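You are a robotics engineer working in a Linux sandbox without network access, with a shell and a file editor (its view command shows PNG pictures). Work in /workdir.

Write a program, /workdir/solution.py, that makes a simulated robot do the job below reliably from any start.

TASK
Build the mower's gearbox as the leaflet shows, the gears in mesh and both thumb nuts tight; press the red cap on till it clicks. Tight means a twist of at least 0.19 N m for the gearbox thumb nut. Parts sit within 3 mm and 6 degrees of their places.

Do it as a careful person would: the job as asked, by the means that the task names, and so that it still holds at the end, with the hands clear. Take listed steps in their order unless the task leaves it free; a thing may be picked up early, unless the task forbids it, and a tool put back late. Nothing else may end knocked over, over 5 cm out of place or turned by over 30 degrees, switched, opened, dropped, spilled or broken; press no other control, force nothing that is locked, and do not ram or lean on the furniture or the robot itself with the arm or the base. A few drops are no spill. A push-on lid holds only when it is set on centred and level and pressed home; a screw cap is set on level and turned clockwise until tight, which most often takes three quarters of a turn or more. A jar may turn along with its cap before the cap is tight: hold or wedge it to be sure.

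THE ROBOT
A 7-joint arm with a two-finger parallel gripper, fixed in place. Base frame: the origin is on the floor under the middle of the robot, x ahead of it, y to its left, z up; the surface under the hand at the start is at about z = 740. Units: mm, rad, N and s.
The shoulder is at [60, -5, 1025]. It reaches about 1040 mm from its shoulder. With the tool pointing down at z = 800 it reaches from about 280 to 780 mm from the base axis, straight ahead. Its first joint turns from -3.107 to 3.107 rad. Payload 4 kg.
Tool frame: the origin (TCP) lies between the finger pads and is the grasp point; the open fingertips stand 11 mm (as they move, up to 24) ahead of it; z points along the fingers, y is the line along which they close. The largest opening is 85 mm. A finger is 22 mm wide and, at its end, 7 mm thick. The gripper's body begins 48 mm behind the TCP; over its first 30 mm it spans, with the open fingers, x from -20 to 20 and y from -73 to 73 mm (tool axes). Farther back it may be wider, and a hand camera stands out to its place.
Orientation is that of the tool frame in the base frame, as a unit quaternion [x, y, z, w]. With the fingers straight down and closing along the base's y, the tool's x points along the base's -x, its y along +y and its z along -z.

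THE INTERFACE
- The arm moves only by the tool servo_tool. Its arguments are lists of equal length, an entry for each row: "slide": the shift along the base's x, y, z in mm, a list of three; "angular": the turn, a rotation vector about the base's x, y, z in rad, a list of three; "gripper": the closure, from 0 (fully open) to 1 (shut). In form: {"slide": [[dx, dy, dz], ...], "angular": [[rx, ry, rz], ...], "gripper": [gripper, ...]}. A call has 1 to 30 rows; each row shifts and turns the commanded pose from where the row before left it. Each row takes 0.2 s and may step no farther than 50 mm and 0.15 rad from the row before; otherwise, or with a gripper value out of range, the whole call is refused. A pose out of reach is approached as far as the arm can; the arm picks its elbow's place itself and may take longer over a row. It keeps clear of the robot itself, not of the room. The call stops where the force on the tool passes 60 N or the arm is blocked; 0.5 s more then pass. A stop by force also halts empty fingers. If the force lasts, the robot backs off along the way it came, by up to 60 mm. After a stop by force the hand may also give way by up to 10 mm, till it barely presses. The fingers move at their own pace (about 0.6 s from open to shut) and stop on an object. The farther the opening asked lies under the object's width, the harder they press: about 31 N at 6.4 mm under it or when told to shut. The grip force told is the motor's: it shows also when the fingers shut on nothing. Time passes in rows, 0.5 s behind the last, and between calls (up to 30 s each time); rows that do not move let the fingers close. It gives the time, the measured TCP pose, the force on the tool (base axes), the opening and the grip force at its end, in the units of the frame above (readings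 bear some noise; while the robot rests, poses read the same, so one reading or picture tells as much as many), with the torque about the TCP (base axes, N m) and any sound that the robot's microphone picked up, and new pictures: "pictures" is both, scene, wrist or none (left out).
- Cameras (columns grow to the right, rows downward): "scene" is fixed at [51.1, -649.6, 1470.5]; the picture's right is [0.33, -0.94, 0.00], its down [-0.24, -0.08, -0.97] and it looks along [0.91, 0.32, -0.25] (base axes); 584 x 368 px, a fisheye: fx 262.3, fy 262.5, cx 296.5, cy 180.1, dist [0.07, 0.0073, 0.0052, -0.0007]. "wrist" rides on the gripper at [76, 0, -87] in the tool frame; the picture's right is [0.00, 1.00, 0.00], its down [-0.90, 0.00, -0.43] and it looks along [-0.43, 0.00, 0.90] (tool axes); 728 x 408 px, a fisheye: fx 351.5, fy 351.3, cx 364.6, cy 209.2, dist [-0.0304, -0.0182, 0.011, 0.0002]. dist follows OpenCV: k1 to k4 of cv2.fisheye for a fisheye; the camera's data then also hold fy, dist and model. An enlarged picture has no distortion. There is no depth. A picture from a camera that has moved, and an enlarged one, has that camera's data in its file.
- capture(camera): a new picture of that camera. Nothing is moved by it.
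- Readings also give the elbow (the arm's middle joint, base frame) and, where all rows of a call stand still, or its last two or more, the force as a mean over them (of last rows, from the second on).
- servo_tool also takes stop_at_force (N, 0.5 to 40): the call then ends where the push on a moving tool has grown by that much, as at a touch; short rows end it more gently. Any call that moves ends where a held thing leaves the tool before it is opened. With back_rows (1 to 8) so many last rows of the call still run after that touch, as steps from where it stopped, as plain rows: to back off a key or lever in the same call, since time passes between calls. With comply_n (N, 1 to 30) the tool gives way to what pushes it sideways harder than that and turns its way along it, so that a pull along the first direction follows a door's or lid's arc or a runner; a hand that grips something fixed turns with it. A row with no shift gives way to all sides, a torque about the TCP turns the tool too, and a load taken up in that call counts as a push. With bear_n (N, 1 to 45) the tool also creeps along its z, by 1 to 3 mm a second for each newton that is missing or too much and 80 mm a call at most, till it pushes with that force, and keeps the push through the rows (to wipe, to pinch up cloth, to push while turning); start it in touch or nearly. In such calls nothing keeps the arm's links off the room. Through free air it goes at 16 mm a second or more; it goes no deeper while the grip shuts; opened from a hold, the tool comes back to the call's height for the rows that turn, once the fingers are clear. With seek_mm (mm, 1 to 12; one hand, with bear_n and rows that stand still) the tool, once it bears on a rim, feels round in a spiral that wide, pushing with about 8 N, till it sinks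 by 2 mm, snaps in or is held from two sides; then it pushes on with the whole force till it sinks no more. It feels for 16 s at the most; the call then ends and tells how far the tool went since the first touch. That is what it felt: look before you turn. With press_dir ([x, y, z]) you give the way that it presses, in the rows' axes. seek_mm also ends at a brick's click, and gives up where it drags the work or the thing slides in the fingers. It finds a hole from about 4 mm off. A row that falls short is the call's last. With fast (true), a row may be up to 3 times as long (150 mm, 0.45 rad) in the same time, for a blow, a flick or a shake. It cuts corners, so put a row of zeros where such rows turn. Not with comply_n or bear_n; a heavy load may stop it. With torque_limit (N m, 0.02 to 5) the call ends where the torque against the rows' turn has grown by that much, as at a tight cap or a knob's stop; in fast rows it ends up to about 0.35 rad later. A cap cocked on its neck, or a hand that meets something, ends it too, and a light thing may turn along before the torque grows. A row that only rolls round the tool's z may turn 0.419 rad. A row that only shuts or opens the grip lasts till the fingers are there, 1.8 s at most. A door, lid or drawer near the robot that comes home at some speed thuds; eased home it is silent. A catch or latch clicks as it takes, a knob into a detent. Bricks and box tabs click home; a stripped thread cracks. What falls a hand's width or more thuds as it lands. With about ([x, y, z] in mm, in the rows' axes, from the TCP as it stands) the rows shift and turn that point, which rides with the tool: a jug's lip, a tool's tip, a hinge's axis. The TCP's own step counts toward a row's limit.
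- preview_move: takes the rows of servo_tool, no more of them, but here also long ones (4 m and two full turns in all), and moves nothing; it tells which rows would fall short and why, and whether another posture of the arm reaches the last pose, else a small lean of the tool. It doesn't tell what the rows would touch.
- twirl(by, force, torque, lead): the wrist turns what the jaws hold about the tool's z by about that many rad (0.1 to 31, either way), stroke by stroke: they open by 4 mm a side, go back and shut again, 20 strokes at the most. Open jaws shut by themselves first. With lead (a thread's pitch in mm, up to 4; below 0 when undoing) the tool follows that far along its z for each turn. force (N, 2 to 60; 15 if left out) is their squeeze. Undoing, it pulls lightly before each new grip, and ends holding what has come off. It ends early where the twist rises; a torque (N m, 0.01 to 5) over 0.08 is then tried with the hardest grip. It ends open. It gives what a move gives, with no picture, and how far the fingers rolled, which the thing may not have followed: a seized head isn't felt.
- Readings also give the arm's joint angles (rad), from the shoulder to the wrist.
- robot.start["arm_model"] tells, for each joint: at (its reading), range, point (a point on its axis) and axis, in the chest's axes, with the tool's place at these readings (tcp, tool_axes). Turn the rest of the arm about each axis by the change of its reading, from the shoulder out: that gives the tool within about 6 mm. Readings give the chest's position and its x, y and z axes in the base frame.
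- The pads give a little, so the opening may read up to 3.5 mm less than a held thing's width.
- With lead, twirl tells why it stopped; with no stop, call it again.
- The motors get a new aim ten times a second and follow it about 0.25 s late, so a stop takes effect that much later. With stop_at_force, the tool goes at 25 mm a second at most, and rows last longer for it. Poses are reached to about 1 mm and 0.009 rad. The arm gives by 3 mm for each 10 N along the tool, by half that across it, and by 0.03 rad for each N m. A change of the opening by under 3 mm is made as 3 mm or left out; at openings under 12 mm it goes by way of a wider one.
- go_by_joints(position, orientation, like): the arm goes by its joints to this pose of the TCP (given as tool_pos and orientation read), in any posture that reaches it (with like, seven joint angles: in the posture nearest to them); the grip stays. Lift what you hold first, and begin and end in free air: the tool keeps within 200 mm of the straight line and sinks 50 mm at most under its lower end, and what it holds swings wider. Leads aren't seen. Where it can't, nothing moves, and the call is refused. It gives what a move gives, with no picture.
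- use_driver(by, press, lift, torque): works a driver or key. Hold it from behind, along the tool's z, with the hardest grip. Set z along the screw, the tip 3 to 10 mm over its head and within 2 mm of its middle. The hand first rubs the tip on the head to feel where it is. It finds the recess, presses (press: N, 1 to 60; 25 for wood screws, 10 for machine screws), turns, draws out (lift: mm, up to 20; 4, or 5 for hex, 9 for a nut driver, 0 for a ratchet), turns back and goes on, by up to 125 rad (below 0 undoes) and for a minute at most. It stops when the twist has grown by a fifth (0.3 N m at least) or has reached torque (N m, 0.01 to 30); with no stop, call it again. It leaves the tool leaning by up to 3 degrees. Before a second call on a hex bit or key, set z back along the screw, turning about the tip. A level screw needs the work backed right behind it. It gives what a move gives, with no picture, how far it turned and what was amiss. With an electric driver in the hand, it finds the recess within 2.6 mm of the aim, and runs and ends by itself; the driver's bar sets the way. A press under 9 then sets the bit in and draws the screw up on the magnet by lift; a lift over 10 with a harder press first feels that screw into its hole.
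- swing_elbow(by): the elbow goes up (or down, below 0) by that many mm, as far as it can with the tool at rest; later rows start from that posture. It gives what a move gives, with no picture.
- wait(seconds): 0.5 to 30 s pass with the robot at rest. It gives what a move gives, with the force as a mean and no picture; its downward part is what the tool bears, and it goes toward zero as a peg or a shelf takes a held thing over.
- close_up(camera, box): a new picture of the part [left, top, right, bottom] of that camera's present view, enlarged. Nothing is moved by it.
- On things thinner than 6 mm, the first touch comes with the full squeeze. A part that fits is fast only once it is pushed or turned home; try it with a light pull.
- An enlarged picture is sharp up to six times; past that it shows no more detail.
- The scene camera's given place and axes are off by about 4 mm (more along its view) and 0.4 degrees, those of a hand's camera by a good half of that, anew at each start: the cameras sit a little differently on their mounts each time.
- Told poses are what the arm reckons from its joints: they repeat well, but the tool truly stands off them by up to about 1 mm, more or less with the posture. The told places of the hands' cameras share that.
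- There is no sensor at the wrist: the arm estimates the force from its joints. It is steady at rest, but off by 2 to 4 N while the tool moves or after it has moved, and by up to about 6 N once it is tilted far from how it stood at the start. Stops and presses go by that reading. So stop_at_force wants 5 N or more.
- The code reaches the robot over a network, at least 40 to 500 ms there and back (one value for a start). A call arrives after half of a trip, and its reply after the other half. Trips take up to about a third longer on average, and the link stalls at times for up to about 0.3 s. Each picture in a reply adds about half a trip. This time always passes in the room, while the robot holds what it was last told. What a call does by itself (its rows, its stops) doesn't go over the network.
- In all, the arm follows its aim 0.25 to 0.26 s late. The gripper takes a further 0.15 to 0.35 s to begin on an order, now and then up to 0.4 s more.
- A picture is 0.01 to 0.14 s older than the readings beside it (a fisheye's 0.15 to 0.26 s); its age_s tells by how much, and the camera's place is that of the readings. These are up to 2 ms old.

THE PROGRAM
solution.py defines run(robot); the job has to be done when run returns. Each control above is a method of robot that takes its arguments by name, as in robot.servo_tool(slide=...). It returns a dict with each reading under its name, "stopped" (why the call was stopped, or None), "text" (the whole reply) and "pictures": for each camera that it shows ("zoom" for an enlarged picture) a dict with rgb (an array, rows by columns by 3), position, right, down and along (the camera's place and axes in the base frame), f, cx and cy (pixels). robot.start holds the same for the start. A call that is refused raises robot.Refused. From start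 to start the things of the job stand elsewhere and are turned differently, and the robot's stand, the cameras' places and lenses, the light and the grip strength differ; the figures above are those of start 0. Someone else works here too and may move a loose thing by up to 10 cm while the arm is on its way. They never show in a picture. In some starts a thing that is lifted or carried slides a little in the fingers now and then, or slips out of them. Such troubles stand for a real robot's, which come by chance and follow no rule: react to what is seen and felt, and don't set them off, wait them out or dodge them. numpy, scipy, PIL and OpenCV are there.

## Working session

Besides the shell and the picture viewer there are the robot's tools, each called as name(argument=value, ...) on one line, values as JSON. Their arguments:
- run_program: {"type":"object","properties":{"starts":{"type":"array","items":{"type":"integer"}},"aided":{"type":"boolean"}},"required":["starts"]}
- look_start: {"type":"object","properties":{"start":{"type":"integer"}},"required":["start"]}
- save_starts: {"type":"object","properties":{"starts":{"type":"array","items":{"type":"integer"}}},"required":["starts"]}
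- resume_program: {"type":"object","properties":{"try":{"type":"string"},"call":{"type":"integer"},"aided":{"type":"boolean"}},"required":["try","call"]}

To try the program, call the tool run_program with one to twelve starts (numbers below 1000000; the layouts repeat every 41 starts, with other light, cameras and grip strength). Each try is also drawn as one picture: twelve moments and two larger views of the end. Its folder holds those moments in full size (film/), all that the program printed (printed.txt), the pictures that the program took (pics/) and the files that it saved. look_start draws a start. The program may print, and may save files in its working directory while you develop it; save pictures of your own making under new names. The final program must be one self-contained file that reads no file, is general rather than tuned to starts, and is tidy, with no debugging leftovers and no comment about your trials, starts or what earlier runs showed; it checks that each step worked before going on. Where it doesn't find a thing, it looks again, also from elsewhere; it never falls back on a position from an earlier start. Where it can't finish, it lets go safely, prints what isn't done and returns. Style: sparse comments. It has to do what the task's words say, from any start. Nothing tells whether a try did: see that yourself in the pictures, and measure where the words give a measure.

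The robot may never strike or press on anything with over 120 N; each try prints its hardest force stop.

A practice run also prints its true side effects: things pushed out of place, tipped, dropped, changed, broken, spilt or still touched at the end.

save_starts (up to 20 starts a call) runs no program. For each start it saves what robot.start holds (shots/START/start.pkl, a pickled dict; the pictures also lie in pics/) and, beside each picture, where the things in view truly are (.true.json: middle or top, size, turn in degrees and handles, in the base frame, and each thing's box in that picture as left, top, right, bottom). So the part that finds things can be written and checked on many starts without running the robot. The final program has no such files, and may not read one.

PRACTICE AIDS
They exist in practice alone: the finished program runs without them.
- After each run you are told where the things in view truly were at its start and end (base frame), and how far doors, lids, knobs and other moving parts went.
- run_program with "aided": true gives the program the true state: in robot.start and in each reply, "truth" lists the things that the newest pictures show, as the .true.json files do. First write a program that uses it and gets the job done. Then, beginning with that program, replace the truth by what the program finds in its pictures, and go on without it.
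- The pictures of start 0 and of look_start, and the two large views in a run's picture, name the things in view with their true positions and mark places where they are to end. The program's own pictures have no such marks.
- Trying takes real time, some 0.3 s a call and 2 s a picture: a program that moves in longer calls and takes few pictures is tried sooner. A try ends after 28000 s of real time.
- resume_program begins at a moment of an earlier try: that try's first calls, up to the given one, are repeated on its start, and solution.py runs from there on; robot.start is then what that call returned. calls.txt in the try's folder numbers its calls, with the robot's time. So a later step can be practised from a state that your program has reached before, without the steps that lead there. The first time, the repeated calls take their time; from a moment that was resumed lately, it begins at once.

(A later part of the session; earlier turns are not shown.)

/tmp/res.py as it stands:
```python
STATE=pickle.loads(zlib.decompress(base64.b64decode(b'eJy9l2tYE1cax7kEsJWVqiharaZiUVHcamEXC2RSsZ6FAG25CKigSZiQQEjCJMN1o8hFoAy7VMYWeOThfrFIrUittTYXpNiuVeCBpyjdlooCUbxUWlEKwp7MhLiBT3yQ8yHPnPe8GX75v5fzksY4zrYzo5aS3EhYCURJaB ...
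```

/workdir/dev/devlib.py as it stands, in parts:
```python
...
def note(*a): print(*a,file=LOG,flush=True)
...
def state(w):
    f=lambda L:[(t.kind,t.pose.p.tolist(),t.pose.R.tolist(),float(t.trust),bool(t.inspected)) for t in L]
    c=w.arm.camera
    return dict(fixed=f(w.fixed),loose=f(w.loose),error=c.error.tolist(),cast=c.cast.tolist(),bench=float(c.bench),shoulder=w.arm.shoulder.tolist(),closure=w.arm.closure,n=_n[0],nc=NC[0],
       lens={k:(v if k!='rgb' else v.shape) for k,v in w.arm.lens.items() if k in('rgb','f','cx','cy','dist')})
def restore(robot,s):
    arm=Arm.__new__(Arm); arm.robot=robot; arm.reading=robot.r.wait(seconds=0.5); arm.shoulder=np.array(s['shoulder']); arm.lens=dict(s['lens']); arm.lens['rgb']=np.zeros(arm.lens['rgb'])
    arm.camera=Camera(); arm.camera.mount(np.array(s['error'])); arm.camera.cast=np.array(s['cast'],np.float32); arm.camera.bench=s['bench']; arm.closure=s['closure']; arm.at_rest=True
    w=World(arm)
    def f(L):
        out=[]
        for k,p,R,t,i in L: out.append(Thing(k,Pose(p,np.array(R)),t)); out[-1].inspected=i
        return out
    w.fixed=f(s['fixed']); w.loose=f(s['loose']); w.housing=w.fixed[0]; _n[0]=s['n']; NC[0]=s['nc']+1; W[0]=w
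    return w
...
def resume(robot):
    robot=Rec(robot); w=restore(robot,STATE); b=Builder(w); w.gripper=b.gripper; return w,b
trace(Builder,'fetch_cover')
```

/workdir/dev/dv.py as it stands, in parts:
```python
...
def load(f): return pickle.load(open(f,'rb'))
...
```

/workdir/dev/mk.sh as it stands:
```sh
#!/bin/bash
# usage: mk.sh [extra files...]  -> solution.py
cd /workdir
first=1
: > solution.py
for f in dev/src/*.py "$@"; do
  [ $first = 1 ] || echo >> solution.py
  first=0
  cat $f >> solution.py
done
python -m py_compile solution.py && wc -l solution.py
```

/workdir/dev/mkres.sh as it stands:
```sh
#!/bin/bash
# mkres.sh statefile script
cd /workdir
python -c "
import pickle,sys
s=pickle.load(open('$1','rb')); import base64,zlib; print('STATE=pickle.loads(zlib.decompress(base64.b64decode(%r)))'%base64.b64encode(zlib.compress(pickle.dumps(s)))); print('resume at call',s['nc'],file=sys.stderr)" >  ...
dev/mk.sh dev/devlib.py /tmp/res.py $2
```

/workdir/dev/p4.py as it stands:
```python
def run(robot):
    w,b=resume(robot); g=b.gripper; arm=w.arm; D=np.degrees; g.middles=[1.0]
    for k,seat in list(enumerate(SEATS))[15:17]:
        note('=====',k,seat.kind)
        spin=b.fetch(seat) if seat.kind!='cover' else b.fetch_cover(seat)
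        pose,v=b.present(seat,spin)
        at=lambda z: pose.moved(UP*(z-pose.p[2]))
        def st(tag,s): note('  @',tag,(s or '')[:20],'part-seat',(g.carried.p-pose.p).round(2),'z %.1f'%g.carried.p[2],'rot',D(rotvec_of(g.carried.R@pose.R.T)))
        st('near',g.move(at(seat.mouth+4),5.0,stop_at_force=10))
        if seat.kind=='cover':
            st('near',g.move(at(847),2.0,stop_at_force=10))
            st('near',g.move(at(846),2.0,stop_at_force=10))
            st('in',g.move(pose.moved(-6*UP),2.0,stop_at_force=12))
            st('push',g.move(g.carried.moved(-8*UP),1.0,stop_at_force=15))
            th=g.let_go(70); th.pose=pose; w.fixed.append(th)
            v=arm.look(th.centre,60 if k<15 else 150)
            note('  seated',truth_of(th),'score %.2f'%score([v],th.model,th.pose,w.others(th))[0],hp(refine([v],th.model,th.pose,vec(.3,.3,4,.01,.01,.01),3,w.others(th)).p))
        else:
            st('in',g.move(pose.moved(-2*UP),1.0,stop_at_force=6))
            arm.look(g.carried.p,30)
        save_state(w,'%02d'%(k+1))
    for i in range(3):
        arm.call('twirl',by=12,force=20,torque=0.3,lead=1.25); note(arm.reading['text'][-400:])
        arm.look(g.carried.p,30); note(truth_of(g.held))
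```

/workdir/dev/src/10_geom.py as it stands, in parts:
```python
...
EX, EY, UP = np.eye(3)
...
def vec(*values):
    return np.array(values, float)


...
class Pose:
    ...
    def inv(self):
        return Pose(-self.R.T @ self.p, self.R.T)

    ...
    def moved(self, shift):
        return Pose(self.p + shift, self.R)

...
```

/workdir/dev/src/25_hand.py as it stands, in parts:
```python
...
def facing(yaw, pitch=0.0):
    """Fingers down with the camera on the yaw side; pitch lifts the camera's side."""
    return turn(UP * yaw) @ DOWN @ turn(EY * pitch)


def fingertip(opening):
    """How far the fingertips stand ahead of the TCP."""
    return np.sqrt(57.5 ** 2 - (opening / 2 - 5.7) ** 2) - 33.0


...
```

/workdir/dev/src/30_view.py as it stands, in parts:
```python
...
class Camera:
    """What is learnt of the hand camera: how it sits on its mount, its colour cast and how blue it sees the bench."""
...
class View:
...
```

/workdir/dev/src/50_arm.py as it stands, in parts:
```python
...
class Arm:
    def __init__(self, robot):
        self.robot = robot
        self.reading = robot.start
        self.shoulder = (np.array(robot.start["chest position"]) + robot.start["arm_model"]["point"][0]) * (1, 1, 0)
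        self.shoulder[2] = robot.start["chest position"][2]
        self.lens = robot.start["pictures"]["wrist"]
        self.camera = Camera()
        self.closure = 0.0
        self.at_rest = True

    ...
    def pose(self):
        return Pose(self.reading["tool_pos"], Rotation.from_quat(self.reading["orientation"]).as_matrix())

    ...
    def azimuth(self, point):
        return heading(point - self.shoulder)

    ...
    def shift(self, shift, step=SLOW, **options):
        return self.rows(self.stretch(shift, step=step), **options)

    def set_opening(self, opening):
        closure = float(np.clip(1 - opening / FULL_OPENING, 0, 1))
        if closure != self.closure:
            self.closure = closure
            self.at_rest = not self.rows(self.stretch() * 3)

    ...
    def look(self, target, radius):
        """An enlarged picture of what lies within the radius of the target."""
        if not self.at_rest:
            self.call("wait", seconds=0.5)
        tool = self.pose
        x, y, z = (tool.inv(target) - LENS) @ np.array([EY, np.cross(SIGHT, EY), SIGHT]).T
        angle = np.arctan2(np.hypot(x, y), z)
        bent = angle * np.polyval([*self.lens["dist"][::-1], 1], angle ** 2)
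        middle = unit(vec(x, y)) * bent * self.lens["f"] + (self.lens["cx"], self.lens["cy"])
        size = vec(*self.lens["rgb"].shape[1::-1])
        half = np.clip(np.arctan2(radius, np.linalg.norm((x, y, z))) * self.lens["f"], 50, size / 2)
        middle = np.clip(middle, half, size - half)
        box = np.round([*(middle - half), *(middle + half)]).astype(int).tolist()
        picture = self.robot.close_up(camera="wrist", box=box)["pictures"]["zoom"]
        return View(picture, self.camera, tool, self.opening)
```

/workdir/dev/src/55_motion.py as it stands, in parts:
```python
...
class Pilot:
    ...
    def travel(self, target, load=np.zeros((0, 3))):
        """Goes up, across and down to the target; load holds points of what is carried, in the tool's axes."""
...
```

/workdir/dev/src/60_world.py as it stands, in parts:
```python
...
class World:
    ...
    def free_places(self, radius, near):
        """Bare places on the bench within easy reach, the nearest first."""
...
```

View /workdir/dev/a.png

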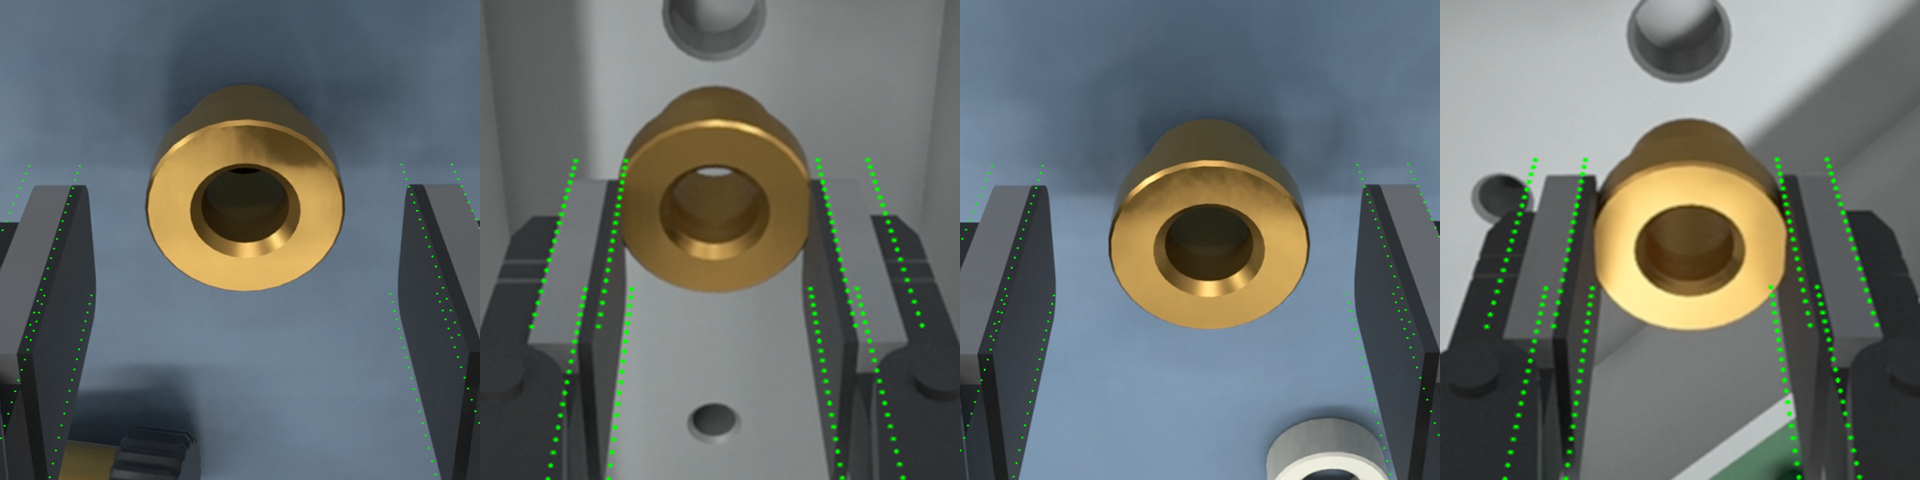

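```bash
cd /workdir; python - <<'E'
p='dev/src/50_arm.py'; s=open(p).read()
s=s.replace('''        self.camera = Camera()
''','''        self.lens_at = self.pose.inv(self.lens["position"])
        self.camera = Camera()
''')
s=s.replace("return View(picture, self.camera, tool, self.opening)",'return View({**picture, "position": tool(self.lens_at)}, self.camera, tool, self.opening)')
open(p,'w').write(s)
p='dev/devlib.py'; s=open(p).read()
s=s.replace("closure=w.arm.closure,","closure=w.arm.closure,lens_at=w.arm.lens_at.tolist(),middles=list(map(float,w.gripper.middles)) if hasattr(w,'gripper') else [],")
s=s.replace("arm.at_rest=True\n","arm.at_rest=True; arm.lens_at=np.array(s.get('lens_at',(76,0,-88)))\n")
s=s.replace("w.gripper=b.gripper; return w,b","w.gripper=b.gripper; b.gripper.middles=list(STATE.get('middles',[])); return w,b")
open(p,'w').write(s)
p='dev/p4.py'; s=open(p).read()
s=s.replace("g.middles=[1.0]",'''
    for t in w.things: t.pose=t.pose.moved(vec(.85,.55,0))
    place=w.free_places(30,w.housing.pose((-200,0,740)))[0]; R=facing(arm.azimuth(place))
    for o in (10,28,44,85):
        arm.set_opening(o); w.pilot.travel(Pose(place+UP*(fingertip(o)+8),R))
        arm.shift(-UP*20,1.0,stop_at_force=6); note('  touch',o,arm.opening,'tip %.1f model %.1f'%(arm.pose.p[2]-740,fingertip(o)),arm.force); arm.shift(UP*10)''').replace("D=np.degrees; \n","D=np.degrees\n")
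open(p,'w').write(s)
E
cat > /tmp/t.py <<'E'
exec(open('/workdir/dev/dv.py').read())
A=[]
for s in range(30):
    d=load('shots/%d/start.pkl'%s); T=Pose(d['tool_pos'],Rotation.from_quat(d['orientation']).as_matrix()); p=d['pictures']['wrist']; A.append([*T.inv(p['position']),*(np.array(p['along'])@T.R),p['f']])
print(np.min(A,0),np.max(A,0))
E
python /tmp/t.py; dev/mkres.sh runs/016_start24/state_15.pkl dev/p4.py
```

```text
[ 74.42  -1.25 -88.35  -0.43  -0.     0.9  351.5 ] [ 77.22   1.05 -87.5   -0.43   0.     0.9  351.5 ]
1873 solution.pyresume at call 473
```

resume_program(try="016_start24", call=473, aided=true)

```text
start 24: the program ran to its end; ended at 1197 s after 102 calls; force stops 0; side effects: none; picture: runs/017_start24/film.png
truly, at the start (base frame, mm): bronze bushing middle [420.0, 303.0, 751.0], turned 139.0 degrees; plain shaft middle [413.0, -369.0, 788.0], turned -82.0 degrees; dowel pin middle [214.0, -501.0, 754.0], turned 158.0 degrees; bronze bushing middle [622.0, 45.0, 751.0], turned -2.0 degrees; plain shaft middle [419.0, -412.0, 788.0], turned -82.0 degrees; dowel pin middle [306.0, -525.0, 754.0], turned -80.0 degrees; short spacer middle [582.0, -112.0, 744.0], turned -121.0 degrees; double gear middle [598.0, 239.0, 752.0], turned 60.0 degrees; long spacer middle [558.0, -10.0, 751.0], turned -57.0 degrees; long spacer middle [303.0, 45.0, 751.0], turned -163.0 degrees; double gear middle [396.0, 168.0, 752.0], turned -22.0 degrees; short spacer middle [357.0, 280.0, 744.0], turned -130.0 degrees; input shaft middle [507.0, -486.0, 794.0], turned 85.0 degrees; output shaft middle [273.0, -488.0, 780.0], turned -48.0 degrees; bronze gear middle [256.0, -406.0, 749.0], turned -3.0 degrees; gearbox cover middle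 [300.0, -170.0, 752.0], turned -90.0 degrees
truly, at the end (base frame, mm): plain shaft middle [470.0, -190.0, 794.0], turned -171.0 degrees; dowel pin middle [531.0, -265.0, 829.0], turned 67.0 degrees; plain shaft middle [470.0, -130.0, 794.0], turned 145.0 degrees; dowel pin middle [409.0, -110.0, 829.0], turned 26.0 degrees; input shaft middle [470.0, -70.0, 810.0], turned -5.0 degrees; output shaft middle [470.0, -250.0, 796.0], turned -130.0 degrees; gearbox cover middle [470.0, -170.0, 838.0], turned -90.0 degrees; gearbox thumb nut middle [470.0, -23.0, 847.0], turned 110.0 degrees; gearbox thumb nut middle [555.0, 71.0, 752.0], turned 91.0 degrees; red shaft cap middle [601.0, -491.0, 747.0], turned -117.0 degrees; gearbox leaflet middle [755.0, -211.0, 873.0], turned -84.0 degrees
```

```bash
cd /workdir; cat > dev/lg.sh <<'E'
#!/bin/bash
# lg.sh run : log without calls
sed 's/ | joints allow[^|]*//; s/joints allow[^|]*//; s/; the commanded pose now lies on the row.s line, as far along as the tool got//; s/the force on the tool changed by as much as was asked/FORCE/; s/mean force: \[[^]]*\]//' /workdir/runs/$1*/log.txt
E
chmod +x dev/lg.sh; dev/lg.sh 017 | grep -v '^  #' | grep -v '^> [^t]\|gather\|STATE\|< let_go\|< fetch\|< present\|locate' | cut -c1-400; dev/lg.sh 017 | grep twirl | cut -c1-600
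```

```text
  touch 10 9.6 tip 23.7 model 24.5 [-0.5  0.4  2.1]
  touch 28 27.5 tip 23.4 model 23.9 [-1.4  1.1  3.2]
  touch 44 44.5 tip 21.6 model 22.1 [-1.7 -0.2  2. ]
  touch 85 85.0 tip 10.5 model 11.2 [-0.7 -0.8  1.4]
===== 15 cover
< inspect v097 <cover [ 100.7 -170.1  752. ] tilt 0 trust 0.75> true [  99.6 -170.4  752. ] tilt 0 z [740.0, 764.0] yaw 0 2s
> take <cover [ 100.7 -170.1  752. ] tilt 0 trust 0.75> <plan 0.67 lean 5 x 0 contact 11.5 open 32>
< take None <cover [ 100.5 -170.3  751.8] tilt 0 trust 0.75> true [  99.6 -170.4  752. ] tilt 0 z [740.0, 764.0] yaw 0 6s
< sight [[ 0.41  0.73 -0.03  0.   -0.    0.  ] 0.62] 0s
< sight_housing [[ 0.07  0.45 -0.07  0.  ] 0.86] 0s
  @ near  part-seat [-0.23  0.07 41.67] z 867.7 rot [0.25 0.1  0.19]
  @ near  part-seat [ 0.16 -0.   21.65] z 847.6 rot [-0.21 -0.13  0.1 ]
  @ near  part-seat [ 0.26 -0.34 19.29] z 845.3 rot [-0.12 -0.13 -0.48]
  @ in stopped in row 13: t part-seat [-0.03 -0.63 -0.18] z 825.8 rot [-0.09 -0.13  0.09]
  @ push stopped in row 9: th part-seat [-0.03 -0.63 -0.18] z 825.8 rot [-0.09 -0.13  0.09]
  seated true [ 99.4  -0.4 838. ] tilt 0 z [826.0, 850.0] yaw 0 score 0.58 [ -0.38  -0.31 825.96]
===== 16 thumb nut
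< inspect v102 <thumb nut [-105.7  -25.   751.7] tilt 80 trust 0.68> no truth 7s
> take <thumb nut [-105.7  -25.   751.7] tilt 80 trust 0.68> <plan 1.72 lean -42 x 0 contact 11.1 open 41>
< take None <thumb nut [-105.2  -25.4  751.5] tilt 81 trust 0.68> no truth 8s
< sight [[-0.74 -0.12  0.29 -0.    0.04 -0.  ] 0.62] 0s
< stand_up None <thumb nut [-220.6   21.3  756. ] tilt 0 trust 0.68> no truth 15s
< inspect v106 <thumb nut [-220.9   22.3  756. ] tilt 0 trust 0.44> no truth 3s
> take <thumb nut [-220.9   22.3  756. ] tilt 0 trust 0.44> <plan 0.67 lean 0 x 0 contact 10.0 open 41>
< take None <thumb nut [-220.7   22.5  756.1] tilt 0 trust 0.44> no truth 6s
< sight [[ 0.01 -0.36  0.45  0.    0.    0.  ] 0.49] 0s
< sight_housing [[-0.13  0.1  -0.01 -0.  ] 0.61] 0s
  @ near  part-seat [-0.01 -0.37 12.89] z 843.9 rot [ 0.3  -0.06 -0.25]
  @ in stopped in row 10: t part-seat [-0.31  0.43  7.39] z 838.4 rot [ 0.3  -0.06  0.24]
ientation: [0.878, -0.479, -0.001, 0.005]
wrist_force: [-1.8, 0.2, 1.2]

wrist_torque: [-0.15, -0.13, -0.07]
grip_width: 38.4
finger_force: 0.1
joint angles: [0.211, 0.457, 0.365, 1.878, -0.197, 0.85, -0.75]
elbow: [245.0, 34.0, 1400.9]
chest position: [0.1, 0.1, 1024.8]
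chest axes: [[1.0, 0.0, 0.0], [0.0, 1.0, 0.0], [0.0, 0.0, 1.0]]
fingers rolled: 12.008
strokes: 6
no truth
entation: [0.218, 0.976, -0.005, -0.002]
wrist_force: [-1.2, 1.7, 1.6]

wrist_torque: [-0.28, -0.05, 0.02]
grip_width: 38.4
finger_force: 0.0
joint angles: [0.642, 0.625, 1.047, 1.894, -0.63, 1.005, -2.897]
elbow: [265.9, 143.0, 1363.1]
chest position: [0.1, 0.1, 1024.8]
chest axes: [[1.0, 0.0, 0.0], [0.0, 1.0, 0.0], [0.0, 0.0, 1.0]]
fingers rolled: 12.008
strokes: 5
no truth
tation: [-0.063, 0.998, -0.003, -0.002]
wrist_force: [-0.8, 1.2, 1.6]

wrist_torque: [-0.29, 0.03, -0.02]
grip_width: 38.4
finger_force: 0.0
joint angles: [0.607, 0.602, 0.984, 1.895, -0.595, 0.977, -2.367]
elbow: [263.9, 132.0, 1369.0]
chest position: [0.1, 0.1, 1024.8]
chest axes: [[1.0, 0.0, 0.0], [0.0, 1.0, 0.0], [0.0, 0.0, 1.0]]
fingers rolled: 12.008
strokes: 5
no truth
  #567 t1084 twirl {'by': 12, 'force': 20, 'torque': 0.3, 'lead': 1.25} -> [-47.9   0.  882.4] F [-1.8, 0.2, 1.2] T [-0.15, -0.13, -0.07] w 38.4 0.1  | fingers rolled: 12.008 | strokes: 6
  #570 t1135 twirl {'by': 12, 'force': 20, 'torque': 0.3, 'lead': 1.25} -> [-47.4   0.1 882. ] F [-1.2, 1.7, 1.6] T [-0.28, -0.05, 0.02] w 38.4 0.0  | fingers rolled: 12.008 | strokes: 5
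  #573 t1196 twirl {'by': 12, 'force': 20, 'torque': 0.3, 'lead': 1.25} -> [-47.2   0.1 880.7] F [-0.8, 1.2, 1.6] T [-0.29, 0.03, -0.02] w 38.4 0.0  | fingers rolled: 12.008 | strokes: 5
```

```bash
cd /workdir; ls; ls dev dev/src runs; wc -l dev/src/*; cat dev/mk.sh dev/mkres.sh dev/lg.sh
```

```text
__pycache__
dev
pics
runs
shots
solution.py
start0
dev:
a.png
b.png
ba.py
c.png
c1.py
c2.py
cal24.pkl
cal24b.pkl
devlib.py
dims.py
dims2.py
dv.py
e1.py
e2.py
e3.py
e4.py
h2.py
h3.py
h4.py
h5.py
hand1.py
leaf.png
lg.sh
m_scene_0.png
m_scene_12.png
m_scene_18.png
m_scene_6.png
m_wrist_0.png
m_wrist_12.png
m_wrist_18.png
m_wrist_6.png
mk.sh
mkres.sh
mont.py
p1.py
p2.py
p3.py
p4.py
rect.py
s1.py
s2.py
s3.py
s4.py
s5.py
scatter.png
src
tri.py
tstat.py
xlib.py

dev/src:
10_geom.py
20_shape.py
22_fixtures.py
25_hand.py
30_view.py
50_arm.py
55_motion.py
60_world.py
70_grip.py
75_hand.py
80_build.py

runs:
002_start1
004_start1
005_start1
006_start24
007_start24
008_start24
009_start24
010_start0
010_start14
010_start21
011_start13
011_start6
012_start0
012_start12
012_start14
012_start21
012_start3
012_start7
013_start12
013_start14
013_start24
013_start6
014_start24
015_start24
016_start24
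017_start24
  157 dev/src/10_geom.py
  189 dev/src/20_shape.py
  126 dev/src/22_fixtures.py
   72 dev/src/25_hand.py
  284 dev/src/30_view.py
  156 dev/src/50_arm.py
   81 dev/src/55_motion.py
  349 dev/src/60_world.py
   92 dev/src/70_grip.py
  116 dev/src/75_hand.py
  126 dev/src/80_build.py
 1748 total
#!/bin/bash
# usage: mk.sh [extra files...]  -> solution.py
cd /workdir
first=1
: > solution.py
for f in dev/src/*.py "$@"; do
  [ $first = 1 ] || echo >> solution.py
  first=0
  cat $f >> solution.py
done
python -m py_compile solution.py && wc -l solution.py
#!/bin/bash
# mkres.sh statefile script
cd /workdir
python -c "
import pickle,sys
s=pickle.load(open('$1','rb')); import base64,zlib; print('STATE=pickle.loads(zlib.decompress(base64.b64decode(%r)))'%base64.b64encode(zlib.compress(pickle.dumps(s)))); print('resume at call',s['nc'],file=sys.stderr)" > /tmp/res.py
dev/mk.sh dev/devlib.py /tmp/res.py $2
#!/bin/bash
# lg.sh run : log without calls
sed 's/ | joints allow[^|]*//; s/joints allow[^|]*//; s/; the commanded pose now lies on the row.s line, as far along as the tool got//; s/the force on the tool changed by as much as was asked/FORCE/; s/mean force: \[[^]]*\]//' /workdir/runs/$1*/log.txt
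```

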